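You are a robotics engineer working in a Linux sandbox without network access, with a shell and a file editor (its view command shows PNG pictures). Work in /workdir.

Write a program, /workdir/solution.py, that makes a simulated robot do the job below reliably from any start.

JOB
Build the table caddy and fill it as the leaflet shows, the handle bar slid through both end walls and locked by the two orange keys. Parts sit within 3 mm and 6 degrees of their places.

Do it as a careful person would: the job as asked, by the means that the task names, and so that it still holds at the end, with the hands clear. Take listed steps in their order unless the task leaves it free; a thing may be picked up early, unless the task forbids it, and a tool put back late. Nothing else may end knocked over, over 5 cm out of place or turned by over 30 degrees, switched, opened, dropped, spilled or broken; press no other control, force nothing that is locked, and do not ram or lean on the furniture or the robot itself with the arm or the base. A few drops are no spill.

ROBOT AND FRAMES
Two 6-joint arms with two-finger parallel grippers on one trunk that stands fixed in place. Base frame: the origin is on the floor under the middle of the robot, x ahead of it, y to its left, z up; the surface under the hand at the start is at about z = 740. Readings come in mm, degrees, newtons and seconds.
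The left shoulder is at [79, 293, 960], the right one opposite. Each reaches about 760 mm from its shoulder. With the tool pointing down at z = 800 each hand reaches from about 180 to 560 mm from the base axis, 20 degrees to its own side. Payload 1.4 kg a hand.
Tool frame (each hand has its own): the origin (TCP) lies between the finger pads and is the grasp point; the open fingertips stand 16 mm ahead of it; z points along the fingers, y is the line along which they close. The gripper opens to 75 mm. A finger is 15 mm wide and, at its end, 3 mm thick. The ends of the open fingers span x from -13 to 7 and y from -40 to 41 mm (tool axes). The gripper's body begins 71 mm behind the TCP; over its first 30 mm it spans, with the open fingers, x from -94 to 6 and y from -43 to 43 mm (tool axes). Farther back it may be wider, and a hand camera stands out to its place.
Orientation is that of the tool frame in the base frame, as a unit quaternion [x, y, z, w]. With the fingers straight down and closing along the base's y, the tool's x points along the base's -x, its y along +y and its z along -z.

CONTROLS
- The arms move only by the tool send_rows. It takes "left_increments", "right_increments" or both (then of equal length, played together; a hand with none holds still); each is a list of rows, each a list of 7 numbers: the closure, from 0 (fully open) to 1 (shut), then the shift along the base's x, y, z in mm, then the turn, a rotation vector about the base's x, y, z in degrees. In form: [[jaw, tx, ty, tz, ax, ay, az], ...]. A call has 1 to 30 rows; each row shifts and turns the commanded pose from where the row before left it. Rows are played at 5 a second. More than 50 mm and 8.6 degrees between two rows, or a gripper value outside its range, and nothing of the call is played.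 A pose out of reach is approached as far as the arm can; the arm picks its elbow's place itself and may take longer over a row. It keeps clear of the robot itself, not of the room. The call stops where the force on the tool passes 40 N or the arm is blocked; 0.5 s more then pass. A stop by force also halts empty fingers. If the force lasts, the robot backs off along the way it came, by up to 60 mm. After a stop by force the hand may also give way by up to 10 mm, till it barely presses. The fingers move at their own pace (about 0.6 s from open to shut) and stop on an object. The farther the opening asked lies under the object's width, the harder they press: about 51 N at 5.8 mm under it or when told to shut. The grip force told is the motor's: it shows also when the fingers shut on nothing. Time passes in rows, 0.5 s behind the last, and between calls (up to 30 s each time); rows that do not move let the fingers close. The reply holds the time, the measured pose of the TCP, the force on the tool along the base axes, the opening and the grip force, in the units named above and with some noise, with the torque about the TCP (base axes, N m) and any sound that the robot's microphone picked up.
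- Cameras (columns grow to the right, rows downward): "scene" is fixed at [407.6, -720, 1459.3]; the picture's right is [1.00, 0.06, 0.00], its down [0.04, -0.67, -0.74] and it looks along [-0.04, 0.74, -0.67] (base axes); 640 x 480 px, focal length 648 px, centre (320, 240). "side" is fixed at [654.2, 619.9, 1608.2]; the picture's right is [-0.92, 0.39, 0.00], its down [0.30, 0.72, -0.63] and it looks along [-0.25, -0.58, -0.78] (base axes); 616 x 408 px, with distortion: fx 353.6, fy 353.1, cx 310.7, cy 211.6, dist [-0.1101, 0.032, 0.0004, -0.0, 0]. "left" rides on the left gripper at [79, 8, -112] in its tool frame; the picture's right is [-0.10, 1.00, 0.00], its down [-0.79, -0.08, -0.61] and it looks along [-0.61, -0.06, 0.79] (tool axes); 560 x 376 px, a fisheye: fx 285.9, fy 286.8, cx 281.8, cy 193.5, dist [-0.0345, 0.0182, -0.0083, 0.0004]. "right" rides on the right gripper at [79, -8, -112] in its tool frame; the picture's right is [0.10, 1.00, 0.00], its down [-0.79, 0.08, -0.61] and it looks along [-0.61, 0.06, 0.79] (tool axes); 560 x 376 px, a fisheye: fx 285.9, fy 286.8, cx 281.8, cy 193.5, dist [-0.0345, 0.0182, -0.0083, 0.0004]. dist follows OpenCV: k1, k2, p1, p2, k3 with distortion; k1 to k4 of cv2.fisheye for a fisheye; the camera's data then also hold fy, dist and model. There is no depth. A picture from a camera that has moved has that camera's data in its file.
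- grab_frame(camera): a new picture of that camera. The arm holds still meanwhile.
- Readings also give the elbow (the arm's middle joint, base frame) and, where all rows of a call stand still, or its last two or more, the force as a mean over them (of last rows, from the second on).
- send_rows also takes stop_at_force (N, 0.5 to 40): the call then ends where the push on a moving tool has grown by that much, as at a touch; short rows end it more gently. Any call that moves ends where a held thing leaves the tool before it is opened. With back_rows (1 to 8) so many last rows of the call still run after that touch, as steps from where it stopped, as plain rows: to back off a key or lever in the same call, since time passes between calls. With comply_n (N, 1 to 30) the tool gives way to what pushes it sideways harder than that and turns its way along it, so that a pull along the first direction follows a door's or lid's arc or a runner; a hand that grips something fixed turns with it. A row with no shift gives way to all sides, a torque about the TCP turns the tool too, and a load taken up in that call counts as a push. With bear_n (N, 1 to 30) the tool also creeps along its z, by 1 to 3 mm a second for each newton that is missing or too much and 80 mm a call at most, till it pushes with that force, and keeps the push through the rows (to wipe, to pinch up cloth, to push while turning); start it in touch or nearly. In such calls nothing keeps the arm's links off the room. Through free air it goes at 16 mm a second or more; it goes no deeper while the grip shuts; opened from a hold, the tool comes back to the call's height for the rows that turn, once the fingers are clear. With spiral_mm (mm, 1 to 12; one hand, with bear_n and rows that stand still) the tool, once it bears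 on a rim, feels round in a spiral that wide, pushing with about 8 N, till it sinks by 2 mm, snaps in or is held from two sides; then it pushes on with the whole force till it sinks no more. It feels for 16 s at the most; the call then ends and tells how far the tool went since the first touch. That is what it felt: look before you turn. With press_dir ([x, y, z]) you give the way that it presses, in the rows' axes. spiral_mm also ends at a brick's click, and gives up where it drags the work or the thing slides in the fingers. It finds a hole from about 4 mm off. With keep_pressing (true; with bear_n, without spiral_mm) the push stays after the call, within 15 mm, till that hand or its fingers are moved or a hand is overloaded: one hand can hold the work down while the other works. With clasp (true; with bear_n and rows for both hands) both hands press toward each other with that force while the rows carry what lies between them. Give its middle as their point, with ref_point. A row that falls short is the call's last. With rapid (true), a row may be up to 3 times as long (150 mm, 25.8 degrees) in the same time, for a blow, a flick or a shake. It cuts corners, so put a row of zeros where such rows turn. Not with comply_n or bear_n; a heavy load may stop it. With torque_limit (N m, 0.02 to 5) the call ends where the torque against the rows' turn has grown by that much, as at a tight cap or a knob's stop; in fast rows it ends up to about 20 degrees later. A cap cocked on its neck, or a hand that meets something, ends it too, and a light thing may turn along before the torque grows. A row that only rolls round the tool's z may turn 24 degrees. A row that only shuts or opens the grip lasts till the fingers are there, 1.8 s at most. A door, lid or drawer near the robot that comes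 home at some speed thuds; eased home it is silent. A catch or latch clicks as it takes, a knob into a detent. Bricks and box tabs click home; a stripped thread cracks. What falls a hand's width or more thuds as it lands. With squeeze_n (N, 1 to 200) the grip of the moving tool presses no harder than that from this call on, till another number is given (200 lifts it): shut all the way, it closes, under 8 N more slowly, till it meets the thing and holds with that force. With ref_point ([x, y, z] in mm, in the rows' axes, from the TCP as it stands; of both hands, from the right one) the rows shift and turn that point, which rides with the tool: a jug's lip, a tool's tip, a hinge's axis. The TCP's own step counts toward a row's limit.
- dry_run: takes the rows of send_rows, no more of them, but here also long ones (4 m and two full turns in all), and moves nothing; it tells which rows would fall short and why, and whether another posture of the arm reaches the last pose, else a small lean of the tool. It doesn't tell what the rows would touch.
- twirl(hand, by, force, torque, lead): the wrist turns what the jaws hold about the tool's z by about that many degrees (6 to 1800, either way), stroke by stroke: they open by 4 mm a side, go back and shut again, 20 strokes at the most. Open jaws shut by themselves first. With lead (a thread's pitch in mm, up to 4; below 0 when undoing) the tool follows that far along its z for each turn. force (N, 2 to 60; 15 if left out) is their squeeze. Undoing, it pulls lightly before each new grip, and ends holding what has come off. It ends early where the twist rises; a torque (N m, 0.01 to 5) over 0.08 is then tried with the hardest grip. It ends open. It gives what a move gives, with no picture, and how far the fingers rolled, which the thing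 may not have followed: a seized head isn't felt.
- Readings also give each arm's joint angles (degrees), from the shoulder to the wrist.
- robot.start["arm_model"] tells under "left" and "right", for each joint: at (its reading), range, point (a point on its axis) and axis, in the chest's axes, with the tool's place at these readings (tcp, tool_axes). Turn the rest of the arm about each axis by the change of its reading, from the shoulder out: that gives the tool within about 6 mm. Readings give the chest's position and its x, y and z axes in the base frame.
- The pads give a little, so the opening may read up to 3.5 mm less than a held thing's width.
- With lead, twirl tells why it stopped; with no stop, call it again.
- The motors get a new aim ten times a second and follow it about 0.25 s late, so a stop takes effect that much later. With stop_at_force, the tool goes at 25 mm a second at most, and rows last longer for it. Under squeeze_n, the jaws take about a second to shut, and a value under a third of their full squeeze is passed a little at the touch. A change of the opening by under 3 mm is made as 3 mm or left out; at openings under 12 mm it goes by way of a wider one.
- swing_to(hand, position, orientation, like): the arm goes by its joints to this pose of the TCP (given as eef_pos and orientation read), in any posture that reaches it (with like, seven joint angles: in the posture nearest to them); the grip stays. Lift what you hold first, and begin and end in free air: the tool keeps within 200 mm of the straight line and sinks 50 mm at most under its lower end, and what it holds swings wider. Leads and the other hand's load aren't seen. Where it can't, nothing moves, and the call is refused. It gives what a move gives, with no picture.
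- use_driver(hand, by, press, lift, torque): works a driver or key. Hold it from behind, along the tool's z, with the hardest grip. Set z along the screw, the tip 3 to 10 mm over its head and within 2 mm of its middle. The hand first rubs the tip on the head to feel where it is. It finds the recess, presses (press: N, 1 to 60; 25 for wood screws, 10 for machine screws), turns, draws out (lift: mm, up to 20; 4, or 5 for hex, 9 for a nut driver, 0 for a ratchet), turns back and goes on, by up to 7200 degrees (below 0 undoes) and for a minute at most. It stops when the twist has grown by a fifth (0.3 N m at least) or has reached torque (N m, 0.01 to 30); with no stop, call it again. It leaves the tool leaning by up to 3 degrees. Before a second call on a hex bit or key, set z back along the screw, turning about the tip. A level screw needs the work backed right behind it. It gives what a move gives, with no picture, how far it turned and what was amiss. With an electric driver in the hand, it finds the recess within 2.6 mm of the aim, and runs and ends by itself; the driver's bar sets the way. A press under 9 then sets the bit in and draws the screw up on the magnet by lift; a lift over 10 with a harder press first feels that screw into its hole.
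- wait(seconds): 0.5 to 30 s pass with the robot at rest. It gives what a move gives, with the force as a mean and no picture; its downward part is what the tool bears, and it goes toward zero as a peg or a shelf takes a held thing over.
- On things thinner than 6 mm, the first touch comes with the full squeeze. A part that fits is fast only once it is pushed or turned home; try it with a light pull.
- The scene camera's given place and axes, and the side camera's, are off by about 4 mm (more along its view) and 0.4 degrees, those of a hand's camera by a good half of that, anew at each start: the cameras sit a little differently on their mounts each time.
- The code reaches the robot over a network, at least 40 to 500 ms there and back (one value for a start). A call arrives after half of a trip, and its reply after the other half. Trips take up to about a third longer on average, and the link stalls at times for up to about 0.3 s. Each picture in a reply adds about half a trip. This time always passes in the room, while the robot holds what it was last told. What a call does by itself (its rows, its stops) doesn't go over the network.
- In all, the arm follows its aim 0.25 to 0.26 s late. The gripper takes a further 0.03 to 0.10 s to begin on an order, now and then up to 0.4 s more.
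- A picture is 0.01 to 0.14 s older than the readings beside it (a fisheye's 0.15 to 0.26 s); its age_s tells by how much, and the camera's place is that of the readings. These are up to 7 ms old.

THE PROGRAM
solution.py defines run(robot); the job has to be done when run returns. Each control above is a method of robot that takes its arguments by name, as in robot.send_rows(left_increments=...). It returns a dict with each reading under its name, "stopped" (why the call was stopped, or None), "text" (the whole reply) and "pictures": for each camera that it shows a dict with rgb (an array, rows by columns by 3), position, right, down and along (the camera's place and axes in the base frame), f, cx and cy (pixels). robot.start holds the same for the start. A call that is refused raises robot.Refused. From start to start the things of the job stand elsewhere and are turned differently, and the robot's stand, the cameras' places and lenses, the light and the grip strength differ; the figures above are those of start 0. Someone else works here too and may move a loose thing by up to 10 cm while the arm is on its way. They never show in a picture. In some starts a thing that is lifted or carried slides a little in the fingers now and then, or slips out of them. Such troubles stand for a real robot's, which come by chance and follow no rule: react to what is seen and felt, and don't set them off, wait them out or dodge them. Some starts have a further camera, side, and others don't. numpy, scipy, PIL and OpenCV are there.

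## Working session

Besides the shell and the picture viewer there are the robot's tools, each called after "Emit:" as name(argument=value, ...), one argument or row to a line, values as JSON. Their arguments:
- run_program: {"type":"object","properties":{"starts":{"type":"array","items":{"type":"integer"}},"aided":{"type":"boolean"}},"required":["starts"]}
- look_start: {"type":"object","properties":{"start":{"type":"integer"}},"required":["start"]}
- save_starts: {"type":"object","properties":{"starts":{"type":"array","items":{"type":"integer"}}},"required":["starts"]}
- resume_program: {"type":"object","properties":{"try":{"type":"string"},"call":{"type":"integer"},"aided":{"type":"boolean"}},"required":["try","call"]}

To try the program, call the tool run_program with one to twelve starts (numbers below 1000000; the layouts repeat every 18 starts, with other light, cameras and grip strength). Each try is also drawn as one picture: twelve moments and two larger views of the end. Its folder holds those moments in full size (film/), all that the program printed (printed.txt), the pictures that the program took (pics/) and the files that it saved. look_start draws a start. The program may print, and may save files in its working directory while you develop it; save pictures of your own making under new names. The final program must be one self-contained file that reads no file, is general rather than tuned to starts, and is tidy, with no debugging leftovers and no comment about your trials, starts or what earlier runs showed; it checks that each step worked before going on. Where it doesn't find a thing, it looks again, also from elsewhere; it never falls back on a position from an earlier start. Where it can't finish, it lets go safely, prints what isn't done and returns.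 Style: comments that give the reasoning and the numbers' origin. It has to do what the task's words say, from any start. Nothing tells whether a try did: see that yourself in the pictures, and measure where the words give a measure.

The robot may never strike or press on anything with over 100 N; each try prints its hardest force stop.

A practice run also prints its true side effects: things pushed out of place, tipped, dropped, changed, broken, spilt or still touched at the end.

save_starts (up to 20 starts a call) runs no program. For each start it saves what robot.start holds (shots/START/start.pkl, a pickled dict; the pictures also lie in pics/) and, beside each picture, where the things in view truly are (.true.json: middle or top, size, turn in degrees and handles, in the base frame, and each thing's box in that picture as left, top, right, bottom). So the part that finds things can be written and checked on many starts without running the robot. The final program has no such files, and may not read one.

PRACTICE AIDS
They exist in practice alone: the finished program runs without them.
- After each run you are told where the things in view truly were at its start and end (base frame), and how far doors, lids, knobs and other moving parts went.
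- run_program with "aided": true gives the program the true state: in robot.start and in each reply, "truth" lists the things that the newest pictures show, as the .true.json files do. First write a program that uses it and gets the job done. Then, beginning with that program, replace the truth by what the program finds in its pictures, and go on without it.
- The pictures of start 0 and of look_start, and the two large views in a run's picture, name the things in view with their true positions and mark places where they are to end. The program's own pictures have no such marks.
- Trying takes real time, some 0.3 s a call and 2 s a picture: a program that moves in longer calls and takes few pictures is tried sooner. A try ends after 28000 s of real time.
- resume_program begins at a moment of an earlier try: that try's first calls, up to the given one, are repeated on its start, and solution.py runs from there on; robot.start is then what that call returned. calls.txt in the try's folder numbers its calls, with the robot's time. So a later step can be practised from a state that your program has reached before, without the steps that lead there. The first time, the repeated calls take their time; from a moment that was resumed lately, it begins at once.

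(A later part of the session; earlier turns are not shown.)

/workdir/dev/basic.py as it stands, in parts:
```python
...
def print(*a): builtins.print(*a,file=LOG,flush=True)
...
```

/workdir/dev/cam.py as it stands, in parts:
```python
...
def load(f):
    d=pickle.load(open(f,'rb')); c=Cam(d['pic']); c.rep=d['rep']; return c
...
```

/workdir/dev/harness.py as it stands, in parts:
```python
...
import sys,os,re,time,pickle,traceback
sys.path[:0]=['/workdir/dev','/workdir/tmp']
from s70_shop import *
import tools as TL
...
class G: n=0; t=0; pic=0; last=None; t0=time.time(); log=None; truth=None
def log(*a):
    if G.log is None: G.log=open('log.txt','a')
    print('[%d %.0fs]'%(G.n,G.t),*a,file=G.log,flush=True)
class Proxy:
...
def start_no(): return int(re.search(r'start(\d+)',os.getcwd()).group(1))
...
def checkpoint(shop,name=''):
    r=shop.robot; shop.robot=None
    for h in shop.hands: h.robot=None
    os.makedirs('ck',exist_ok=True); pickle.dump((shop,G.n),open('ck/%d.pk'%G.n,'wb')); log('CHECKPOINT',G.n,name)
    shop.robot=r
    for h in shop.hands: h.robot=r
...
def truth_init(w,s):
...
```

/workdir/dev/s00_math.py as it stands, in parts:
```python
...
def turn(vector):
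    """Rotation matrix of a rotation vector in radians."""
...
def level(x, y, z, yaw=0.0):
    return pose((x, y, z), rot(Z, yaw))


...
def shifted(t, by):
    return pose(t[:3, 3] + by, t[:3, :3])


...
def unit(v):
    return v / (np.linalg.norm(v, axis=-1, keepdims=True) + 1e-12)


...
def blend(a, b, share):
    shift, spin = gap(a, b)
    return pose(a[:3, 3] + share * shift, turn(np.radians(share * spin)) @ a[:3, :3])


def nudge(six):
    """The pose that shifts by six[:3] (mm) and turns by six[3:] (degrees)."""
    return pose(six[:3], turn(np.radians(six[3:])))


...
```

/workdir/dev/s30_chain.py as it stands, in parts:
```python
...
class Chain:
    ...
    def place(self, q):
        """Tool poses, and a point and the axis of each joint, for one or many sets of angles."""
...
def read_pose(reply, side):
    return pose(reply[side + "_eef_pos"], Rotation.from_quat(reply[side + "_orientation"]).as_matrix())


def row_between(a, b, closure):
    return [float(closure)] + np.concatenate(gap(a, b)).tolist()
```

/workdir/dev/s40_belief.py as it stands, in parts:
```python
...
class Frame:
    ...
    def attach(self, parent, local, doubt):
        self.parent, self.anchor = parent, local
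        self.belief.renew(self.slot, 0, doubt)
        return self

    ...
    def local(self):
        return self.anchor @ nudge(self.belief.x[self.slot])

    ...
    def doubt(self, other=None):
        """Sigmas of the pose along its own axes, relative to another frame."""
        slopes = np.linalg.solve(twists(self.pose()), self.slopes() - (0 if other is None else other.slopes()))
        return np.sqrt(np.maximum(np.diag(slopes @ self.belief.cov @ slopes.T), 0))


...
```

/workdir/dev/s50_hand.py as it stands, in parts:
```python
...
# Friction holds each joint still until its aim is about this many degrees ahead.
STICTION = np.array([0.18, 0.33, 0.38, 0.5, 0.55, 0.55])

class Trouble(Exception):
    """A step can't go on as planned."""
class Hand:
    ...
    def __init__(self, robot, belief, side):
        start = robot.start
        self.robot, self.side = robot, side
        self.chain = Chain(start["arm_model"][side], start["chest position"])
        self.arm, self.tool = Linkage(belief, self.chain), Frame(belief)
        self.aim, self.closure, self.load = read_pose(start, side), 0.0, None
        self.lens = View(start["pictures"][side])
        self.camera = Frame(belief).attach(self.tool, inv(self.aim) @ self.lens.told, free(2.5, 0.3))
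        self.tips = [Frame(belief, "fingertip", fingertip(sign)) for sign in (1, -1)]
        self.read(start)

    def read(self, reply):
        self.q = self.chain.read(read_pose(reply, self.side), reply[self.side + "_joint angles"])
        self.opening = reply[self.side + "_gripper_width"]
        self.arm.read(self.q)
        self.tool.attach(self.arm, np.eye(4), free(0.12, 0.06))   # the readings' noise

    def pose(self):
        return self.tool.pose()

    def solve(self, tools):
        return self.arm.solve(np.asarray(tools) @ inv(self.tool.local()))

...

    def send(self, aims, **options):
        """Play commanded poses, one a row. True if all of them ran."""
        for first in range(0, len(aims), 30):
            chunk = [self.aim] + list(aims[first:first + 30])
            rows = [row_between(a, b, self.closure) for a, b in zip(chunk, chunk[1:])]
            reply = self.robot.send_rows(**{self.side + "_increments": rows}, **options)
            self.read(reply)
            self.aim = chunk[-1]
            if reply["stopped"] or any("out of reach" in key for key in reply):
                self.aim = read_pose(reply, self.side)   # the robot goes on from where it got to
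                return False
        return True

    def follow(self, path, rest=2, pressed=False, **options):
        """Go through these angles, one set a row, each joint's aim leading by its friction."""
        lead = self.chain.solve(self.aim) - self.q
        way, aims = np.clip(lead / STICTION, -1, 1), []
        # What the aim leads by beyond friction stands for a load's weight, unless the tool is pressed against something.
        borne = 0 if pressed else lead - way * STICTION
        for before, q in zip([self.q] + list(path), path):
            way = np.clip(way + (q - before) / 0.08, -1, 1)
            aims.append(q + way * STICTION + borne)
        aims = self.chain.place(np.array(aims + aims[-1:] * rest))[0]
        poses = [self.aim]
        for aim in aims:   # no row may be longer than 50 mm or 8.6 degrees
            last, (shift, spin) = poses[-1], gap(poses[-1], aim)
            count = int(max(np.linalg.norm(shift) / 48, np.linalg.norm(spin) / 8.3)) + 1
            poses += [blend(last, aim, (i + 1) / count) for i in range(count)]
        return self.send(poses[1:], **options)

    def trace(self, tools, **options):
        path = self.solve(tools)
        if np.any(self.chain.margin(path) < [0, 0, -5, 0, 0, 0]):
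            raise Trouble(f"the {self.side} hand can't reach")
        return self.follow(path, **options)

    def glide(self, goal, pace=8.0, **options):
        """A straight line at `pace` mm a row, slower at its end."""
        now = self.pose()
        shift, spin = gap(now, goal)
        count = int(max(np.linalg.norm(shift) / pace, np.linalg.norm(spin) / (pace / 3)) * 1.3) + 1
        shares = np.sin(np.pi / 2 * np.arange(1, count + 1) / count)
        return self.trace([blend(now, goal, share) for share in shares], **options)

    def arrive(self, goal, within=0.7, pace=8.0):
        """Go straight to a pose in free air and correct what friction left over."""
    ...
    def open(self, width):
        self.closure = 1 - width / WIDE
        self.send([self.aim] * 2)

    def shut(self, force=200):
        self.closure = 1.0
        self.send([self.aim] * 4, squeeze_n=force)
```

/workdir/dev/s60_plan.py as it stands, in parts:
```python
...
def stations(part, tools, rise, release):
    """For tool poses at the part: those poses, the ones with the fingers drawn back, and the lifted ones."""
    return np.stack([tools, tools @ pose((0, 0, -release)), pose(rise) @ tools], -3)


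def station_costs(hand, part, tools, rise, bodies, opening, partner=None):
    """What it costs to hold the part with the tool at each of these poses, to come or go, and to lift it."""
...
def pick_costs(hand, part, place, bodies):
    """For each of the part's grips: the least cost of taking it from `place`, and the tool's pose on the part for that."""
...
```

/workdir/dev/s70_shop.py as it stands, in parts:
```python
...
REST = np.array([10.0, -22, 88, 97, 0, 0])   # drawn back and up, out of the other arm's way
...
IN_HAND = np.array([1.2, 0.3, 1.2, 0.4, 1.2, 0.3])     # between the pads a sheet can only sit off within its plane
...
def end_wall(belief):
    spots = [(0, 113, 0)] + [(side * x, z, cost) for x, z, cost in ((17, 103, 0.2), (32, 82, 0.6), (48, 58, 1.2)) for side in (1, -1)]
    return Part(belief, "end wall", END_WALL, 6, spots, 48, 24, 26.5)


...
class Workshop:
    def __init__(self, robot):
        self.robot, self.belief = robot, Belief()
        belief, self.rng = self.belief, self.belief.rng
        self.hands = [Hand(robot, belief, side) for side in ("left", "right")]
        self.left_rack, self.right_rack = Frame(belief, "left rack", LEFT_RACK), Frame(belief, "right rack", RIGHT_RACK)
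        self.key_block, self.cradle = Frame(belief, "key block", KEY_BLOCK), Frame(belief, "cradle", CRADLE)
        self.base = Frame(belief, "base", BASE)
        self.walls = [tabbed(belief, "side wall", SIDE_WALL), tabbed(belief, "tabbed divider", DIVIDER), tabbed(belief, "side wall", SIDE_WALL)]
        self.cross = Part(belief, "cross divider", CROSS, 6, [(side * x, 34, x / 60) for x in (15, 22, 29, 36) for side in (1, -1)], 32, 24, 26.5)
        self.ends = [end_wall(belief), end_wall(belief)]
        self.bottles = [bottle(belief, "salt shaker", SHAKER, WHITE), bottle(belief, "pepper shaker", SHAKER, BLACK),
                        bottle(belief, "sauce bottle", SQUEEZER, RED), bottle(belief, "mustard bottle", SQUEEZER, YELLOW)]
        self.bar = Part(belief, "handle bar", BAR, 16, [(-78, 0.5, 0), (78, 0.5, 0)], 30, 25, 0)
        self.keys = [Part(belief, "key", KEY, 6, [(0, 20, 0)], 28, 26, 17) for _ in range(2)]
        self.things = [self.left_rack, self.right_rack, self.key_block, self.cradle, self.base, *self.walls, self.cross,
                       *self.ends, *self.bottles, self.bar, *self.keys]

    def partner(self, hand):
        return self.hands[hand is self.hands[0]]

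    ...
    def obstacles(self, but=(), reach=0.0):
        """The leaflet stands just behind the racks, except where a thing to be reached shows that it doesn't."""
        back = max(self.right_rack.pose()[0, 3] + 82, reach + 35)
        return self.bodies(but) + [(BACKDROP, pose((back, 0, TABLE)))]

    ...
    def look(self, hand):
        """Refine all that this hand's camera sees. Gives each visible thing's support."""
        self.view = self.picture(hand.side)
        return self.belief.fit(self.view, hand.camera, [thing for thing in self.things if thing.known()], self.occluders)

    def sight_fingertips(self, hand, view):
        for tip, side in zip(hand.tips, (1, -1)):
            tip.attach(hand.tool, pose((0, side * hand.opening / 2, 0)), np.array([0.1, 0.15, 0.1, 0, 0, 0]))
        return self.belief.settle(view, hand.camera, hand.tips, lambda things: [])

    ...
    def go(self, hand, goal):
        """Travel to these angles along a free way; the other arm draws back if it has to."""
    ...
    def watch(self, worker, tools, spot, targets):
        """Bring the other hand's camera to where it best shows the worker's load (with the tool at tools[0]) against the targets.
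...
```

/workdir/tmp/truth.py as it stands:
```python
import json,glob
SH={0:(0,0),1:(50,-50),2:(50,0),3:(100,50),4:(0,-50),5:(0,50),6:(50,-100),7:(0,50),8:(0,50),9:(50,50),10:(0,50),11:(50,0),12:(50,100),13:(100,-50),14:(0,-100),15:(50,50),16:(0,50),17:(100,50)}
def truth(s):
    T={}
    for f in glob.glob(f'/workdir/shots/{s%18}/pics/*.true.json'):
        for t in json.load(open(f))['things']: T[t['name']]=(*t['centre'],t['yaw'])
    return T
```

```bash
cd /workdir; cat runs/013_start4/log.txt | cut -c1-150
```

```text
[1 3s] t: 2.6
left_eef_pos: [352.2, 98.5, 861.7]
left_orientation: [0.002, 1.0, -0.004, 0.008]
left_contact_force: [-2.5, 1.5, 0.6]
left_mean force: [-1.85, 1.9, -0.14]
left_moment: [-0.03, 0.02, -0.05]
left_gripper_width: 75.0
left_finger_force: 0.0
left_joint angles: [31.0, 29.8, 0.0, 94.1, 55.2, 90.1, 30.8]
left_elbow: [189.0, 221.9, 1188.9]
right_eef_pos: [358.8, -166.1, 957.6]
right_orientation: [-0.004, 1.0, 0.005, 0.003]
right_contact_force: [0.2, 0.5, -0.3]
right_mean force: [0.11, 0.11, -0.28]
right_moment: [-0.01, 0.03, 0.0]
right_gripper_width: 75.0
right_finger_force: 0.1
right_joint angles: [21.2, 20.8, 0.0, 84.9, 73.8, 89.6, 20.7]
right_elbow: [166.1, -259.0, 1206.9]
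left joints allow a turn about the tool's z of: [150.0, -80.0]
chest position: [0.1, -0.1, 960.2]
chest axes: [[1.0, 0.0, 0.0], [0.0, 1.0, 0.0], [0.0, 0.0, 1.0]]
[2 4s] zero [0. 0. 0.] [-1.68  0.9   0.03] [ 0.08 -0.27  0.45 -0.11  0.36  0.67] [-1.8, 1.6, -1.2]
[3 5s] zero [0. 0. 0.] [-1.58  0.8   0.03] [ 0.08 -0.23  0.4  -0.09  0.36  0.67] [-2.5, 0.9, -0.3]
[4 6s] zero [0. 0. 0.] [-1.58  0.8   0.03] [ 0.08 -0.23  0.4  -0.09  0.36  0.67] [-1.6, 0.6, 0.1]
[5 7s] zero [0. 0. 0.] [-1.48  0.7   0.03] [ 0.07 -0.22  0.38 -0.1   0.36  0.66] [-2.2, 1.9, 0.3]
[6 8s] tiny [0.01 0.   0.  ] [-1.48  0.7   0.03] [ 0.06 -0.24  0.4  -0.12  0.34  0.66] [-1.9, 0.8, -0.5]
[7 9s] tiny [0.02 0.   0.  ] [-1.48  0.6   0.03] [ 0.05 -0.24  0.4  -0.12  0.34  0.65] [-1.4, 1.2, 0.1]
[8 10s] tiny [0.03 0.   0.  ] [-1.38  0.6   0.03] [ 0.06 -0.23  0.39 -0.13  0.34  0.66] [-0.6, 1.3, 0.1]
[9 11s] tiny [0.04 0.   0.  ] [-1.38  0.6   0.03] [ 0.06 -0.24  0.39 -0.13  0.34  0.66] [-1.4, 0.7, 0.1]
[10 12s] tiny [0.05 0.   0.  ] [-1.38  0.5   0.03] [ 0.05 -0.23  0.39 -0.14  0.35  0.65] [-0.9, 1.8, -0.4]
[11 13s] tiny [0.06 0.   0.  ] [-1.48  0.7  -0.07] [ 0.06 -0.23  0.42 -0.13  0.34  0.66] [-1.2, 0.5, 0.3]
[12 14s] tiny [0.07 0.   0.  ] [-1.48  0.7  -0.07] [ 0.06 -0.24  0.42 -0.13  0.34  0.66] [-1.4, 1.4, 0.5]
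[13 15s] tiny [0.08 0.   0.  ] [-1.48  0.7  -0.07] [ 0.06 -0.21  0.39 -0.1   0.34  0.66] [-1.0, 0.3, 0.9]
[14 16s] x.4 [0.48 0.   0.  ] [-0.98  0.3   0.03] [ 0.02 -0.21  0.36 -0.13  0.34  0.62] [-2.8, 1.6, -0.3]
[15 17s] x.4 [0.88 0.   0.  ] [-0.88  0.    0.13] [-0.04 -0.28  0.44 -0.18  0.35  0.58] [-1.9, 1.2, -0.3]
[16 18s] x.4 [1.28 0.   0.  ] [ 0.62 -0.9   1.13] [-0.07 -0.26  0.13 -0.1   0.35  0.55] [-2.1, 1.4, -0.3]
[17 19s] x.4 [1.68 0.   0.  ] [ 0.92 -0.5   1.13] [-0.04 -0.34  0.25 -0.17  0.32  0.55] [-0.5, 1.0, 0.8]
[18 20s] x.4 [2.08 0.   0.  ] [ 1.42 -1.1   0.93] [-0.1  -0.27  0.19 -0.2   0.33  0.5 ] [-2.5, 1.6, -1.0]
[19 21s] x.4 [2.48 0.   0.  ] [ 1.72 -0.8   0.93] [-0.07 -0.34  0.29 -0.24  0.32  0.45] [-0.8, -0.3, 0.9]
[20 22s] x.4 [2.88 0.   0.  ] [ 1.92 -0.6   0.93] [-0.05 -0.4   0.39 -0.29  0.33  0.44] [-2.4, 1.6, 1.2]
[21 23s] x.4 [3.28 0.   0.  ] [ 3.12 -0.8   0.43] [-0.   -0.23  0.24 -0.34  0.35  0.4 ] [-2.2, 0.2, -0.3]
[22 24s] x.4 [3.68 0.   0.  ] [ 3.22 -0.9   0.43] [-0.04 -0.28  0.31 -0.37  0.35  0.37] [-2.9, 1.8, -0.1]
[23 25s] x.4 [4.08 0.   0.  ] [ 3.42 -0.8   0.23] [-0.04 -0.31  0.41 -0.42  0.33  0.34] [-1.9, 1.6, 0.0]
[24 26s] x.4 [4.48 0.   0.  ] [ 3.62 -0.7   0.03] [-0.05 -0.3   0.45 -0.44  0.32  0.32] [-1.9, 1.1, -0.3]
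[25 27s] x.4 [4.88 0.   0.  ] [ 3.72 -1.    0.23] [-0.1  -0.39  0.53 -0.48  0.33  0.28] [-2.6, 1.5, -1.3]
[26 28s] x.4 [5.28 0.   0.  ] [ 4.12 -0.5   0.23] [-0.03 -0.45  0.64 -0.52  0.33  0.24] [-2.1, 1.5, -0.7]
[27 29s] x.4 [5.68 0.   0.  ] [ 5.82 -1.4   0.83] [-0.05 -0.36  0.31 -0.51  0.32  0.22] [-1.9, 0.7, -0.5]
[28 32s] zero10 [5.68 0.   0.  ] [ 5.92 -1.4   0.83] [-0.05 -0.33  0.27 -0.48  0.32  0.22] [-2.3, 1.6, 0.2]
[29 35s] zero10 [5.68 0.   0.  ] [ 6.02 -1.4   0.83] [-0.04 -0.32  0.26 -0.48  0.32  0.23] [-1.7, 1.8, -0.1]
[30 38s] zero10 [5.68 0.   0.  ] [ 6.22 -1.    0.73] [ 0.04 -0.34  0.31 -0.53  0.33  0.21] [0.3, -0.3, 0.6]
[31 40s] x-.1*10 [4.68 0.   0.  ] [ 5.42 -1.1   0.33] [ 0.04 -0.15  0.13 -0.43  0.34  0.3 ] [0.2, -0.6, 0.4]
[32 43s] x-.1*10 [3.68 0.   0.  ] [ 4.52 -1.3   0.03] [ 0.    0.04 -0.09 -0.26  0.33  0.38] [1.4, -0.6, 0.1]
[33 46s] x-.1*10 [2.68 0.   0.  ] [ 2.62 -0.1  -1.07] [ 0.06  0.11  0.11 -0.24  0.29  0.46] [2.0, -1.1, -0.5]
[34 49s] x-.1*10 [1.68 0.   0.  ] [ 1.42 -0.2  -1.27] [ 0.06  0.23 -0.   -0.11  0.35  0.49] [2.1, -1.5, -1.0]
[35 52s] x-.1*10 [0.68 0.   0.  ] [-0.28  0.2  -1.57] [ 0.05  0.23  0.09 -0.05  0.34  0.52] [0.5, -1.1, -1.0]
[36 54s] x-.1*10 [-0.32  0.    0.  ] [-0.48  0.3  -0.67] [ 0.11  0.19 -0.09  0.06  0.32  0.59] [0.2, -1.3, -0.5]
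[37 57s] x-.1*10 [-1.32  0.    0.  ] [-1.98 -0.1  -0.87] [-0.    0.25 -0.13  0.13  0.27  0.58] [1.1, -0.5, -0.4]
[38 60s] x-.1*10 [-2.32  0.    0.  ] [-3.18  0.6  -1.57] [ 0.07  0.32 -0.04  0.11  0.26  0.65] [2.1, -0.5, -0.4]
[39 61s] z-.5 [-2.32  0.   -0.5 ] [-3.28  0.6  -1.47] [ 0.06  0.24 -0.06  0.2   0.27  0.64] [3.0, -1.0, -0.4]
[40 62s] z-.5 [-2.32  0.   -1.  ] [-3.28  0.7  -1.47] [ 0.07  0.2  -0.11  0.3   0.26  0.65] [1.2, 0.0, -0.2]
[41 63s] z-.5 [-2.32  0.   -1.5 ] [-4.38  1.1  -2.37] [0.05 0.13 0.12 0.29 0.3  0.64] [3.0, -1.6, 0.1]
[42 64s] z-.5 [-2.32  0.   -2.  ] [-4.28  1.1  -2.37] [0.06 0.05 0.1  0.32 0.29 0.64] [3.0, -1.2, -0.4]
[43 65s] z-.5 [-2.32  0.   -2.5 ] [-4.08  1.   -2.87] [0.05 0.06 0.09 0.28 0.27 0.64] [2.9, -0.6, 0.6]
[44 66s] z-.5 [-2.32  0.   -3.  ] [-4.28  0.4  -2.97] [-0.04  0.02  0.05  0.32  0.27  0.55] [1.3, -1.2, -0.1]
[45 67s] z-.5 [-2.32  0.   -3.5 ] [-3.88  0.3  -3.47] [-0.01  0.01  0.05  0.23  0.28  0.51] [0.5, 0.3, 0.3]
[46 68s] z-.5 [-2.32  0.   -4.  ] [-3.88  0.3  -3.47] [-0.01 -0.03 -0.01  0.33  0.28  0.51] [0.9, -0.3, 0.5]
[47 69s] z-.5 [-2.32  0.   -4.5 ] [-3.88  0.3  -3.47] [-0.01 -0.1  -0.04  0.4   0.28  0.51] [1.8, 0.1, 0.8]
[48 70s] z-.5 [-2.32  0.   -5.  ] [-3.68  0.3  -3.87] [ 0.   -0.09 -0.07  0.4   0.28  0.52] [0.5, 0.3, 1.1]
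[48 70s] real 36 s
```

```bash
cd /workdir; cat > solution.py <<'E'
import sys; sys.path.insert(0,'/workdir/dev')
from harness import *
def run(robot):
    robot=Proxy(robot); w=Workshop(robot); truth_init(w,start_no())
    try:
        h=w.hands[0]; goal=pose((350,100,860),DOWN); q0=h.solve(goal); w.go(h,q0); a0=h.aim
        def rep(n): log(n,np.array(G.last['left_eef_pos'])-h.aim[:3,3],h.q-h.chain.solve(h.aim),G.last['left_mean force'])
        for i in range(6): h.send([shifted(a0,z*Z) for z in (3,6,6,6,4,2,0,0,0)]); rep('same')
        for i in range(6): h.send([shifted(a0,z*Z+.3*i*X) for z in (3,6,6,6,4,2,0,0,0)]); rep('shift')
        for i in range(6): h.send([shifted(a0,z*Z) for z in (10,20,20,20,10,0,0,0)]); rep('fast')
        for i in range(6): h.send([shifted(a0,z*Z) for z in list(np.linspace(6,0,24))+[0,0]]); rep('slow')
        for i in range(6): h.send([shifted(a0,z*X) for z in (3,6,6,6,4,2,0,0,0)]); rep('from+x')
        for i in range(10): h.read(robot.wait(seconds=1)); rep('wait')
    except Exception: log(traceback.format_exc())
    log('real %.0f s'%(time.time()-G.t0))
E
```

```text
(no output)
```

Emit:
run_program(
  starts=[4],
)

```text
start 4: the program ran to its end; ended at 119 s after 41 calls; force stops 0; side effects: none; picture: runs/014_start4/film.png
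truly, at the start (base frame, mm): caddy base middle [339.0, 6.0, 746.0], turned 180.0 degrees; side wall middle [425.0, 200.0, 778.0], turned -90.0 degrees; side wall middle [515.0, 200.0, 778.0], turned -90.0 degrees; tabbed divider middle [470.0, 200.0, 778.0], turned -90.0 degrees; cross divider middle [425.0, -205.0, 770.0], turned -90.0 degrees; end wall middle [470.0, -205.0, 815.0], turned -90.0 degrees; end wall middle [515.0, -205.0, 815.0], turned -90.0 degrees; handle bar middle [325.0, -180.0, 758.0], turned -90.0 degrees; orange key middle [363.0, -345.0, 770.0], turned -90.0 degrees; orange key middle [407.0, -345.0, 770.0], turned -90.0 degrees; salt shaker middle [255.0, 154.0, 780.0], turned 157.0 degrees; pepper shaker middle [354.0, 388.0, 780.0], turned 112.0 degrees; sauce bottle middle [256.0, 274.0, 791.0], turned 112.0 degrees; mustard bottle middle [429.0, 376.0, 791.0], turned -60.0 degrees; leaflet middle [723.0, 84.0, 873.0], turned -96.0 degrees
truly, at the end (base frame, mm): caddy base middle [339.0, 6.0, 746.0], turned 180.0 degrees; side wall middle [425.0, 200.0, 778.0], turned -90.0 degrees; side wall middle [515.0, 200.0, 778.0], turned -90.0 degrees; tabbed divider middle [470.0, 200.0, 778.0], turned -90.0 degrees; cross divider middle [425.0, -205.0, 770.0], turned -90.0 degrees; end wall middle [470.0, -205.0, 815.0], turned -90.0 degrees; end wall middle [515.0, -205.0, 815.0], turned -90.0 degrees; handle bar middle [325.0, -180.0, 758.0], turned -90.0 degrees; orange key middle [363.0, -345.0, 770.0], turned -90.0 degrees; orange key middle [407.0, -345.0, 770.0], turned -90.0 degrees; salt shaker middle [255.0, 154.0, 780.0], turned 157.0 degrees; pepper shaker middle [354.0, 388.0, 780.0], turned 112.0 degrees; sauce bottle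 middle [256.0, 274.0, 791.0], turned 112.0 degrees; mustard bottle middle [429.0, 376.0, 791.0], turned -60.0 degrees; leaflet middle [723.0, 84.0, 873.0], turned -96.0 degrees
```

```bash
cd /workdir; cat runs/014_start4/log.txt | cut -c1-150
```

```text
[2 5s] same [-0.88  0.4   2.23] [ 0.08 -0.29 -0.06  0.37  0.37  0.67] [0.12, 0.05, 1.07]
[3 8s] same [-1.58  0.1   1.33] [-0.04 -0.28  0.14  0.2   0.3   0.56] [-0.37, 0.41, 0.78]
[4 10s] same [-1.28 -0.3   2.33] [-0.03 -0.3  -0.07  0.38  0.36  0.51] [0.2, -0.3, 1.14]
[5 13s] same [-1.38 -0.1   2.43] [-0.02 -0.32 -0.05  0.42  0.33  0.47] [0.12, 0.04, 0.82]
[6 16s] same [-0.98 -0.6   1.83] [-0.07 -0.27 -0.01  0.19  0.33  0.5 ] [0.13, 0.48, 1.05]
[7 18s] same [-0.88 -0.4   1.73] [-0.02 -0.21 -0.07  0.26  0.35  0.47] [-0.04, 0.18, 0.8]
[8 21s] shift [-1.98  0.7   1.03] [ 0.04 -0.28  0.24  0.23  0.34  0.49] [1.16, -0.78, 0.55]
[9 24s] shift [-2.08  0.7   0.83] [ 0.05 -0.34  0.38  0.09  0.36  0.43] [0.02, -0.27, 0.56]
[10 26s] shift [-1.08 -0.5   2.13] [-0.04 -0.24 -0.11  0.35  0.36  0.43] [-0.44, 0.43, 0.86]
[11 29s] shift [-1.68  0.2   1.33] [ 0.01 -0.34  0.25  0.13  0.34  0.39] [-0.35, 0.22, 0.61]
[12 32s] shift [-1.88  0.1   1.53] [-0.02 -0.39  0.27  0.15  0.34  0.36] [0.29, -0.35, 0.87]
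[13 34s] shift [-1.68  0.7   1.93] [ 0.08 -0.42  0.23  0.26  0.33  0.34] [0.36, -0.31, 1.08]
[14 37s] fast [-1.38 -0.3   2.23] [-0.04 -0.42  0.12  0.19  0.36  0.46] [-0.27, 0.52, 1.07]
[15 39s] fast [-1.58  0.2   2.43] [-0.03 -0.47  0.16  0.27  0.26  0.46] [-0.31, -0.13, 0.93]
[16 41s] fast [-1.28 -0.3   2.33] [-0.07 -0.36  0.01  0.3   0.27  0.44] [-0.25, 0.25, 0.68]
[17 44s] fast [-1.28 -0.6   1.23] [-0.1  -0.3   0.17  0.03  0.29  0.43] [-0.14, 0.39, 0.77]
[18 46s] fast [-1.68 -0.6   1.53] [-0.12 -0.36  0.2   0.09  0.29  0.36] [-0.25, 0.31, 0.9]
[19 49s] fast [-1.18 -0.1   2.13] [-0.02 -0.32  0.01  0.31  0.29  0.41] [-0.25, 0.24, 0.98]
[20 55s] slow [-1.58  0.    1.03] [-0.05 -0.29  0.23  0.09  0.27  0.39] [0.45, 0.03, 0.55]
[21 61s] slow [-0.58 -0.1   0.93] [-0.   -0.21  0.1   0.02  0.21  0.36] [-0.24, 0.12, 1.43]
[22 67s] slow [-1.58 -0.1  -1.27] [-0.06 -0.03  0.38 -0.24  0.25  0.34] [-1.71, 1.36, 0.41]
[23 73s] slow [-1.38 -0.1  -1.87] [-0.06 -0.03  0.52 -0.48  0.25  0.4 ] [0.34, 0.02, 0.79]
[24 79s] slow [-1.58 -0.1  -2.97] [-0.06  0.    0.73 -0.73  0.26  0.34] [-0.16, 0.45, 0.74]
[25 85s] slow [-0.78 -0.2  -3.67] [-0.01  0.18  0.62 -0.82  0.25  0.36] [0.0, 0.1, 1.57]
[26 88s] from+x [-1.88  0.9  -7.57] [ 0.06  0.68  0.87 -1.01  0.26  0.34] [2.35, -1.43, -0.48]
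[27 90s] from+x [-0.88  0.2  -6.97] [ 0.02  0.72  0.64 -1.01  0.23  0.38] [2.56, -1.25, -0.83]
[28 93s] from+x [-2.08  0.4  -7.07] [-0.05  0.65  0.8  -0.92  0.23  0.35] [2.64, -1.47, -0.49]
[29 95s] from+x [-1.78  0.7  -6.97] [ 0.01  0.63  0.8  -0.94  0.22  0.37] [2.52, -1.84, -0.68]
[30 98s] from+x [-0.98  0.6  -7.17] [ 0.08  0.76  0.63 -0.94  0.23  0.35] [2.52, -1.19, -0.3]
[31 101s] from+x [-1.98  0.4  -7.17] [-0.03  0.69  0.76 -0.92  0.26  0.35] [2.49, -1.21, -0.21]
[32 102s] wait [-2.08  0.4  -7.17] [-0.03  0.68  0.78 -0.91  0.26  0.35] [2.45, -1.33, -0.21]
[33 104s] wait [-2.18  0.4  -7.07] [-0.04  0.64  0.82 -0.94  0.26  0.35] [2.28, -1.11, -0.32]
[34 106s] wait [-2.18  0.4  -7.07] [-0.05  0.64  0.82 -0.94  0.24  0.35] [1.91, -0.98, -0.41]
[35 108s] wait [-2.28  0.4  -7.07] [-0.06  0.63  0.83 -0.93  0.24  0.35] [1.85, -0.87, -0.35]
[36 110s] wait [-2.18  0.4  -6.97] [-0.05  0.57  0.89 -1.    0.24  0.34] [2.01, -0.83, -0.17]
[37 111s] wait [-2.28  0.4  -6.97] [-0.05  0.57  0.9  -0.99  0.24  0.34] [1.99, -0.87, -0.33]
[38 113s] wait [-2.28  0.5  -6.87] [-0.04  0.55  0.9  -0.98  0.24  0.35] [1.8, -1.11, -0.48]
[39 115s] wait [-2.28  0.5  -6.87] [-0.04  0.55  0.9  -0.98  0.24  0.35] [1.61, -0.88, -0.29]
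[40 117s] wait [-2.28  0.5  -6.77] [-0.06  0.53  0.9  -0.97  0.22  0.35] [1.61, -0.93, -0.37]
[41 119s] wait [-2.28  0.4  -6.77] [-0.07  0.54  0.89 -0.97  0.21  0.28] [1.34, -0.75, -0.36]
[41 119s] real 56 s
```

```bash
cd /workdir
python - <<'E'
f='/workdir/dev/s50_hand.py'; s=open(f).read()
a=s.index('    def send('); b=s.index('    def trace(')
s=s[:a]+'''    def send(self, aims, **options):
        """Play commanded poses, one a row. True if all of them ran."""
        for first in range(0, len(aims), 30):
            rows, aim = [], self.aim
            for goal in aims[first:first + 30]:   # the robot rounds each row to a tenth, so the rest goes into the next one
                shift, spin = np.round(gap(aim, goal), 1)
                aim = pose(aim[:3, 3] + shift, turn(np.radians(spin)) @ aim[:3, :3])
                rows.append([round(self.closure, 2), *shift.tolist(), *spin.tolist()])
            reply = self.robot.send_rows(**{self.side + "_increments": rows}, **options)
            self.read(reply)
            self.aim = aim
            if reply["stopped"] or any("out of reach" in key for key in reply):
                self.aim = read_pose(reply, self.side)   # the robot goes on from where it got to
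                return False
        return True

    def follow(self, path, rest=1, pressed=False, **options):
        """Go through these angles, one set a row, each joint's aim leading by its friction."""
        way, aims = np.clip((self.chain.solve(self.aim) - self.q - self.bias) / STICTION, -1, 1), []
        for before, q in zip([self.q] + list(path), path):
            way = np.clip(way + (q - before) / 0.12, -1, 1)
            aims.append(q + way * STICTION + self.bias)
        poses = [self.aim]
        for aim in self.chain.place(np.array(aims + aims[-1:] * rest))[0]:   # no row may be longer than 50 mm or 8.6 degrees
            last, (shift, spin) = poses[-1], gap(poses[-1], aim)
            count = int(max(np.linalg.norm(shift) / 48, np.linalg.norm(spin) / 8.3)) + 1
            poses += [blend(last, aim, (i + 1) / count) for i in range(count)]
        ran = self.send(poses[1:], **options)
        if ran and not pressed:   # what is still missing in free air is a load's weight
            self.bias += 0.35 * np.clip(path[-1] - self.q, -1, 1)
        return ran

'''+s[b:]
s=s.replace('''self.aim, self.closure, self.load = read_pose(start, side), 0.0, None''','''self.aim, self.bias, self.closure, self.load = read_pose(start, side), np.zeros(6), 0.0, None''')
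s=s.replace('[0.18, 0.33, 0.38, 0.5, 0.55, 0.55]','[0.08, 0.25, 0.18, 0.4, 0.35, 0.5]')
open(f,'w').write(s)
f='/workdir/dev/s30_chain.py'; s=open(f).read()
s=s[:s.index('\n\ndef row_between')]; open(f,'w').write(s)
E
cat > solution.py <<'E'
import sys; sys.path.insert(0,'/workdir/dev')
from harness import *
def run(robot):
    robot=Proxy(robot); w=Workshop(robot); truth_init(w,start_no()); D=[]
    try:
      for h,p in ((w.hands[0],(350,100,900)),(w.hands[1],(480,-50,950))):
        goal=pose(p,DOWN); w.go(h,h.solve(goal)); log('go err',*gap(h.pose(),goal))
        for k in range(16):
            goal=goal@nudge(w.rng.normal(0,1,6)*[1,1,1,.5,.5,.5]*(1,4)[k%2])
            for i in range(3):
                q0=h.q; h.glide(goal); e=gap(h.pose(),goal); log(k,i,'err %.1f %.2f'%(np.linalg.norm(e[0]),np.linalg.norm(e[1])),'q',h.solve(goal)-h.q,'b',h.bias); D.append((h.side,q0,h.solve(goal),h.chain.solve(h.aim),h.q))
        w.go(h,REST)
    except Exception: log(traceback.format_exc())
    pickle.dump(D,open('d.pk','wb'))
    log('real %.0f s'%(time.time()-G.t0))
E
```

```text
(no output)
```

Emit:
run_program(
  starts=[4,5],
)

```text
start 4: the program ran to its end; ended at 70 s after 51 calls; force stops 0; side effects: none; picture: runs/015_start4/film.png
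truly, at the start (base frame, mm): caddy base middle [339.0, 6.0, 746.0], turned 180.0 degrees; side wall middle [425.0, 200.0, 778.0], turned -90.0 degrees; side wall middle [515.0, 200.0, 778.0], turned -90.0 degrees; tabbed divider middle [470.0, 200.0, 778.0], turned -90.0 degrees; cross divider middle [425.0, -205.0, 770.0], turned -90.0 degrees; end wall middle [470.0, -205.0, 815.0], turned -90.0 degrees; end wall middle [515.0, -205.0, 815.0], turned -90.0 degrees; handle bar middle [325.0, -180.0, 758.0], turned -90.0 degrees; orange key middle [363.0, -345.0, 770.0], turned -90.0 degrees; orange key middle [407.0, -345.0, 770.0], turned -90.0 degrees; salt shaker middle [255.0, 154.0, 780.0], turned 157.0 degrees; pepper shaker middle [354.0, 388.0, 780.0], turned 112.0 degrees; sauce bottle middle [256.0, 274.0, 791.0], turned 112.0 degrees; mustard bottle middle [429.0, 376.0, 791.0], turned -60.0 degrees; leaflet middle [723.0, 84.0, 873.0], turned -96.0 degrees
truly, at the end (base frame, mm): caddy base middle [339.0, 6.0, 746.0], turned 180.0 degrees; side wall middle [425.0, 200.0, 778.0], turned -90.0 degrees; side wall middle [515.0, 200.0, 778.0], turned -90.0 degrees; tabbed divider middle [470.0, 200.0, 778.0], turned -90.0 degrees; cross divider middle [425.0, -205.0, 770.0], turned -90.0 degrees; end wall middle [470.0, -205.0, 815.0], turned -90.0 degrees; end wall middle [515.0, -205.0, 815.0], turned -90.0 degrees; handle bar middle [325.0, -180.0, 758.0], turned -90.0 degrees; orange key middle [363.0, -345.0, 770.0], turned -90.0 degrees; orange key middle [407.0, -345.0, 770.0], turned -90.0 degrees; salt shaker middle [255.0, 154.0, 780.0], turned 157.0 degrees; pepper shaker middle [354.0, 388.0, 780.0], turned 112.0 degrees; sauce bottle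 middle [256.0, 274.0, 791.0], turned 112.0 degrees; mustard bottle middle [429.0, 376.0, 791.0], turned -60.0 degrees; leaflet middle [723.0, 84.0, 873.0], turned -96.0 degrees

start 5: the program ran to its end; ended at 60 s after 51 calls; force stops 0; side effects: none; picture: runs/015_start5/film.png
truly, at the start (base frame, mm): caddy base middle [488.0, 89.0, 746.0], turned 88.0 degrees; side wall middle [425.0, 300.0, 778.0], turned -90.0 degrees; side wall middle [515.0, 300.0, 778.0], turned -90.0 degrees; tabbed divider middle [470.0, 300.0, 778.0], turned -90.0 degrees; cross divider middle [425.0, -105.0, 770.0], turned -90.0 degrees; end wall middle [470.0, -105.0, 815.0], turned -90.0 degrees; end wall middle [515.0, -105.0, 815.0], turned -90.0 degrees; handle bar middle [325.0, -80.0, 758.0], turned -90.0 degrees; orange key middle [363.0, -245.0, 770.0], turned -90.0 degrees; orange key middle [407.0, -245.0, 770.0], turned -90.0 degrees; salt shaker middle [319.0, 196.0, 780.0], turned 36.0 degrees; pepper shaker middle [288.0, 388.0, 780.0], turned 34.0 degrees; sauce bottle middle [323.0, 79.0, 791.0], turned -144.0 degrees; mustard bottle middle [345.0, 312.0, 791.0], turned 62.0 degrees; red letter v middle [365.0, -490.0, 783.0], turned -90.0 degrees; red letter i middle [425.0, -490.0, 783.0], turned -90.0 degrees
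truly, at the end (base frame, mm): caddy base middle [488.0, 89.0, 746.0], turned 88.0 degrees; side wall middle [425.0, 300.0, 778.0], turned -90.0 degrees; side wall middle [515.0, 300.0, 778.0], turned -90.0 degrees; tabbed divider middle [470.0, 300.0, 778.0], turned -90.0 degrees; cross divider middle [425.0, -105.0, 770.0], turned -90.0 degrees; end wall middle [470.0, -105.0, 815.0], turned -90.0 degrees; end wall middle [515.0, -105.0, 815.0], turned -90.0 degrees; handle bar middle [325.0, -80.0, 758.0], turned -90.0 degrees; orange key middle [363.0, -245.0, 770.0], turned -90.0 degrees; orange key middle [407.0, -245.0, 770.0], turned -90.0 degrees; salt shaker middle [319.0, 196.0, 780.0], turned 36.0 degrees; pepper shaker middle [288.0, 388.0, 780.0], turned 34.0 degrees; sauce bottle middle [323.0, 79.0, 791.0], turned -144.0 degrees; mustard bottle middle [345.0, 312.0, 791.0], turned 62.0 degrees; leaflet middle [764.0, 100.0, 873.0], turned -90.0 degrees
```

```bash
cd /workdir; head -26 runs/015_start4/log.txt | cut -c1-150; tail -3 runs/015_start5/log.txt; cat > tmp/fr.py <<'E'
import pickle,sys,numpy as np
np.set_printoptions(precision=2,suppress=True,linewidth=190)
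for f in sys.argv[1:]:
  D=pickle.load(open(f,'rb'))
  for side in ('left','right'):
    q0,g,a,q=(np.array([d[i] for d in D if d[0]==side]) for i in range(1,5)); print(f,side,'rms err',np.sqrt(np.mean((g-q)**2,0)))
    for j in range(6):
        m=q[:,j]-q0[:,j]; big=np.abs(m)>.3
        if big.sum()<4: continue
        A=np.c_[np.sign(m[big]),np.ones(big.sum())]; y=(a-q)[big,j]; c=np.linalg.lstsq(A,y,rcond=None)[0]; print('  ',j,big.sum(),'S,bias',c,'sd %.2f'%np.std(y-A@c),'stuck range',np.percentile((a-q)[np.abs(m)<.06,j],[5,95]) if (np.abs(m)<.06).sum()>3 else '')
E
python tmp/fr.py runs/015_start*/d.pk
```

```text
[1 2s] go err [0.16 0.72 1.29] [0.07 0.07 0.11]
[2 3s] 0 0 err 0.8 0.21 q [ 0.07 -0.28  0.35 -0.18  0.17  0.12] b [ 0.06 -0.11  0.04  0.07  0.05  0.04]
[3 5s] 0 1 err 1.1 0.16 q [-0.09  0.03 -0.18  0.01 -0.07 -0.07] b [ 0.03 -0.1  -0.03  0.07  0.03  0.01]
[4 6s] 0 2 err 0.8 0.24 q [ 0.07  0.14 -0.02  0.11  0.07  0.  ] b [ 0.06 -0.05 -0.03  0.11  0.05  0.01]
[5 7s] 1 0 err 0.7 0.38 q [-0.04 -0.24  0.31 -0.42  0.13  0.02] b [ 0.04 -0.13  0.07 -0.04  0.09  0.02]
[6 8s] 1 1 err 0.6 0.29 q [-0.03 -0.2   0.28 -0.3   0.15  0.03] b [ 0.03 -0.2   0.17 -0.14  0.15  0.03]
[7 10s] 1 2 err 0.5 0.21 q [ 0.09  0.25 -0.34  0.29  0.1   0.04] b [ 0.06 -0.12  0.05 -0.04  0.18  0.05]
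[8 11s] 2 0 err 1.8 0.21 q [ 0.03 -0.15  0.36  0.01  0.02  0.02] b [ 0.07 -0.17  0.18 -0.04  0.19  0.06]
[9 12s] 2 1 err 1.7 0.12 q [ 0.03  0.16 -0.43  0.15  0.02  0.01] b [ 0.08 -0.12  0.03  0.01  0.2   0.06]
[10 13s] 2 2 err 0.4 0.09 q [ 0.02  0.06 -0.13  0.1  -0.08  0.01] b [ 0.09 -0.09 -0.01  0.05  0.17  0.06]
[11 15s] 3 0 err 0.8 0.36 q [-0.23  0.01  0.08 -0.07 -0.35 -0.28] b [ 0.01 -0.09  0.01  0.02  0.05 -0.03]
[12 16s] 3 1 err 1.7 0.28 q [-0.14  0.07 -0.3  -0.01 -0.14 -0.25] b [-0.04 -0.07 -0.09  0.02 -0.   -0.12]
[13 17s] 3 2 err 1.2 0.23 q [ 0.07 -0.    0.2  -0.05 -0.11 -0.08] b [-0.02 -0.07 -0.02  0.   -0.04 -0.15]
[14 19s] 4 0 err 1.4 0.42 q [ 0.04  0.01 -0.16 -0.07  0.33  0.15] b [-0.   -0.06 -0.08 -0.02  0.07 -0.09]
[15 20s] 4 1 err 0.8 0.17 q [-0.03  0.01  0.12 -0.08 -0.16  0.02] b [-0.01 -0.06 -0.04 -0.05  0.02 -0.09]
[16 21s] 4 2 err 1.4 0.19 q [-0.05  0.04 -0.35  0.49 -0.07  0.01] b [-0.03 -0.05 -0.16  0.12 -0.01 -0.08]
[17 22s] 5 0 err 1.1 0.45 q [ 0.14 -0.03  0.18 -0.4   0.23  0.39] b [ 0.02 -0.06 -0.1  -0.02  0.07  0.05]
[18 24s] 5 1 err 0.8 0.29 q [-0.01  0.31 -0.4   0.3  -0.19  0.12] b [ 0.02  0.05 -0.24  0.08  0.01  0.09]
[19 25s] 5 2 err 1.1 0.10 q [ 0.02 -0.05  0.26 -0.11 -0.01  0.07] b [ 0.02  0.03 -0.14  0.04  0.    0.12]
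[20 26s] 6 0 err 0.6 0.21 q [-0.04 -0.04 -0.03 -0.07 -0.07 -0.21] b [ 0.01  0.02 -0.15  0.02 -0.02  0.05]
[21 28s] 6 1 err 0.3 0.15 q [-0.03 -0.01 -0.06  0.03 -0.1  -0.14] b [-0.    0.01 -0.17  0.03 -0.06 -0.  ]
[22 29s] 6 2 err 0.4 0.16 q [ 0.   -0.09  0.06  0.02 -0.09 -0.13] b [-0.   -0.02 -0.15  0.04 -0.09 -0.04]
[23 30s] 7 0 err 0.6 0.15 q [ 0.01 -0.08  0.23 -0.26  0.04  0.1 ] b [ 0.   -0.04 -0.07 -0.05 -0.07 -0.01]
[24 32s] 7 1 err 0.4 0.11 q [ 0.03 -0.1   0.2  -0.15  0.06  0.11] b [ 0.01 -0.08 -0.   -0.11 -0.05  0.03]
[25 33s] 7 2 err 0.5 0.11 q [ 0.04 -0.05  0.19 -0.16  0.08  0.11] b [ 0.03 -0.09  0.06 -0.16 -0.02  0.07]
[26 34s] 8 0 err 0.6 0.30 q [ 0.03  0.13 -0.08  0.12  0.18 -0.14] b [ 0.03 -0.05  0.04 -0.12  0.04  0.02]
s50_hand.Trouble: the right hand was stopped on its way

[51 60s] real 35 s
runs/015_start4/d.pk left rms err [0.08 0.12 0.23 0.19 0.14 0.15]
   0 12 S,bias [ 0.05 -0.02] sd 0.07 stuck range [-0.1   0.19]
   1 17 S,bias [ 0.19 -0.06] sd 0.15 stuck range [-0.44  0.37]
   2 28 S,bias [ 0.04 -0.07] sd 0.21 stuck range [-0.31  0.41]
   3 19 S,bias [ 0.39 -0.02] sd 0.18 stuck range [-0.65  0.51]
   4 14 S,bias [ 0.4  -0.01] sd 0.15 stuck range [-0.47  0.61]
   5 13 S,bias [ 0.63 -0.04] sd 0.13 stuck range [-0.67  0.63]
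runs/015_start4/d.pk right rms err nan
numpy/_core/fromnumeric.py:3860: RuntimeWarning: Mean of empty slice.
  return _methods._mean(a, axis=axis, dtype=dtype,
numpy/_core/_methods.py:144: RuntimeWarning: invalid value encountered in scalar divide
  ret = ret.dtype.type(ret / rcount)
Traceback (most recent call last):
  File "/workdir/tmp/fr.py", line 8, in <module>
    m=q[:,j]-q0[:,j]; big=np.abs(m)>.3
      ~^^^^^
IndexError: too many indices for array: array is 1-dimensional, but 2 were indexed
```

```bash
cd /workdir; grep -A12 -E "STOPPED|reach|Traceback" runs/015_start4/log.txt | cut -c1-300 | head -30;  grep -E "STOPPED|reach" runs/015_start5/log.txt | cut -c1-400; python tmp/fr.py runs/015_start5/d.pk 2>/dev/null
```

```text
[51 70s] right hand out of reach, approached as far as the arm can row 10 (row 10: joint 4 at its end (1 is at the shoulder); short by 12.0 mm and 1.0 degrees)
[51 70s] Traceback (most recent call last):
  File "solution.py", line 7, in run
    goal=pose(p,DOWN); w.go(h,h.solve(goal)); log('go err',*gap(h.pose(),goal))
                       ~~~~^^^^^^^^^^^^^^^^^
  File "/workdir/dev/s70_shop.py", line 93, in go
    return hand.travel(way)
           ~~~~~~~~~~~^^^^^
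  File "/workdir/dev/s50_hand.py", line 119, in travel
    raise Trouble(f"the {self.side} hand was stopped on its way")
s50_hand.Trouble: the right hand was stopped on its way

[51 70s] real 39 s
[51 60s] right hand out of reach, approached as far as the arm can row 10 (row 10: joint 4 at its end (1 is at the shoulder); short by 11.0 mm and 1.0 degrees)
runs/015_start5/d.pk left rms err [0.1  0.13 0.25 0.16 0.13 0.14]
   0 16 S,bias [0.03 0.01] sd 0.11 stuck range [-0.18  0.23]
   1 15 S,bias [0.19 0.  ] sd 0.16 stuck range [-0.41  0.25]
   2 31 S,bias [ 0.02 -0.1 ] sd 0.23 stuck range [-0.4  -0.12]
   3 16 S,bias [0.37 0.1 ] sd 0.18 stuck range [-0.39  0.73]
   4 16 S,bias [0.4  0.03] sd 0.13 stuck range [-0.08  0.36]
   5 17 S,bias [0.36 0.13] sd 0.10 stuck range [-0.46  0.74]
runs/015_start5/d.pk right rms err nan
```

```bash
cd /workdir
sed -i 's/\[0.08, 0.25, 0.18, 0.4, 0.35, 0.5\]/[0.05, 0.2, 0.08, 0.38, 0.38, 0.48]/; s/self.bias += 0.35 \*/self.bias += 0.25 */' dev/s50_hand.py
sed -i 's/spots, 48, 24, 26.5)/spots, 48, 24, 48)/; s/32, 24, 26.5)/32, 24, 48)/' dev/s70_shop.py
cat > dev/s80_hold.py <<'E'
from s70_shop import *

# ---------------------------------------------------------------- taking and carrying

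PAD = np.array([0, 0, 10.0])


def squared(part, grip):
    """The pads press a part flat between them: the nearest grip for which that holds."""
    closing = unit(grip[:3, 1] * ((1, 1, 0) if part.round else (0, 1, 0)))
    r, pad = turn(np.cross(grip[:3, 1], closing)) @ grip[:3, :3], put(grip, PAD)
    return pose(pad - (pad @ closing) * closing - r @ PAD, r)


class Handler(Workshop):
    def seat_costs(self, hand, part, seat, grips):
        """The cost of putting the part down with each grip, for each way round that it fits."""
        bodies = self.obstacles([part], seat[0, 3] + 60)
        return station_costs(hand, part, seat @ part.turns @ grips[:, None], (part.entry + 12) * Z, bodies, part.width + 8)

    def choose(self, part, seat):
        """The hand and the tool's pose on the part that suit both taking and seating it."""
        options = []
        for hand in self.hands:
            costs, tools = pick_costs(hand, part, part.pose(), self.obstacles([part], part.pose()[0, 3]))
            fit = np.flatnonzero(np.isfinite(costs))
            if len(fit):
                costs[fit] += self.seat_costs(hand, part, seat, part.grips[fit]).min(1)
            options.append((costs.min(), hand, tools[costs.argmin()]))
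        cost, hand, grip = min(options, key=lambda option: option[0])
        if not np.isfinite(cost):
            raise Trouble(f"no way to hold the {part.name}")
        return hand, grip

    def take(self, hand, part, grip):
        back = pose((0, 0, -part.standoff))
        self.go(hand, hand.solve(part.pose() @ grip @ back))
        support = self.look(hand)
        if support.get(part, 1) < 0.3:
            raise Trouble(f"the {part.name} isn't where it was")
        hand.open(part.opening)
        hand.arrive(part.pose() @ grip @ back, 2.0)
        hand.glide(part.pose() @ grip)
        self.look(hand)
        hand.arrive(part.pose() @ grip, 1.0)
        grip = squared(part, inv(part.pose()) @ hand.pose())
        hand.shut(part.force)
        if abs(hand.opening - part.width + 1.5) > 3:
            raise Trouble(f"missed the {part.name}")
        if part.round:
            grip = level(0, 0, 0, 90 - np.degrees(np.arctan2(grip[1, 1], grip[0, 1]))) @ grip
        hand.load = part.attach(hand.tool, inv(grip), IN_HAND)
        hand.glide(shifted(hand.pose(), part.lift * Z), 4, pressed=True)

    def hover(self, hand, seat, targets):
        """Carry the load over its seat (given in the base's axes) and bring the other camera up. Gives the seat, turned the best way."""
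        part = hand.load
        grip = inv(part.local())
        costs = self.seat_costs(hand, part, self.base.pose() @ seat, grip[None])[0]
        if not np.isfinite(costs.min()):
            raise Trouble(f"can't reach the {part.name}'s place")
        seat = seat @ part.turns[costs.argmin()]
        tools = stations(part, self.base.pose() @ seat @ grip, (part.entry + 12) * Z, part.standoff)
        self.go(hand, hand.solve(tools[2]))
        self.watch(hand, tools[::-1], (self.base.pose() @ seat)[:3, 3], targets)
        return seat

    def inspect(self, hand):
        """Look at the load from both hands."""
        return [self.look(one) for one in (self.partner(hand), hand)]

    def offset(self, part, seat):
        """How far a part is from its seat, along and about the seat's axes."""
        return np.concatenate(gap(np.eye(4), inv(self.base.pose() @ seat) @ part.pose()))

    def tool_for(self, hand, seat, offset):
        return self.base.pose() @ seat @ offset @ inv(hand.load.local())
E
sed -i 's/from s70_shop import/from s80_hold import/' dev/harness.py
cat >> dev/harness.py <<'E'
SL=[(15,0,75,85,0,10),(-5,-10,90,100,0,0),(-30,5,72,83,0,-20)]
SR=[(0,0,75,85,0,0),(15,-10,90,100,0,10),(35,5,72,83,0,20)]
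def survey(w):
    truth_init(w,start_no())
    for h,P in zip(w.hands,(SL,SR)):
        for q in P: w.go(h,np.array(q,float)); w.look(h); w.sight_fingertips(h,w.view)
def true(*names):
    return ' '.join('%s %s y%s t%s;'%(t['name'],np.int32(t['centre']),t['yaw'],t.get('tilt')) for t in G.truth or [] if any(n in t['name'] for n in names))
def main(body):
    def run(robot):
        try: body(Proxy(robot))
        except Exception: log(traceback.format_exc())
        log('real %.0f s'%(time.time()-G.t0))
    return run
E
cat > solution.py <<'E'
import sys; sys.path.insert(0,'/workdir/dev')
from harness import *
@main
def run(robot):
    w=Handler(robot); survey(w); checkpoint(w,'survey')
    part=w.walls[0]; seat=level(0,56,0)
    h,grip=w.choose(part,w.base.pose()@seat); log(h.side,grip)
    w.take(h,part,grip); log('width',h.opening); seat=w.hover(h,seat,[w.base])
    for z in (21,14,12):
        h.arrive(w.tool_for(h,seat,level(0,0,z)),1.0); l0=part.local()
        w.inspect(h); log('off',w.offset(part,seat),'sd',part.doubt(w.base),'inhand',*gap(l0,part.local()))
    checkpoint(w,'hover'); log(seat)
E
```

```text
(no output)
```

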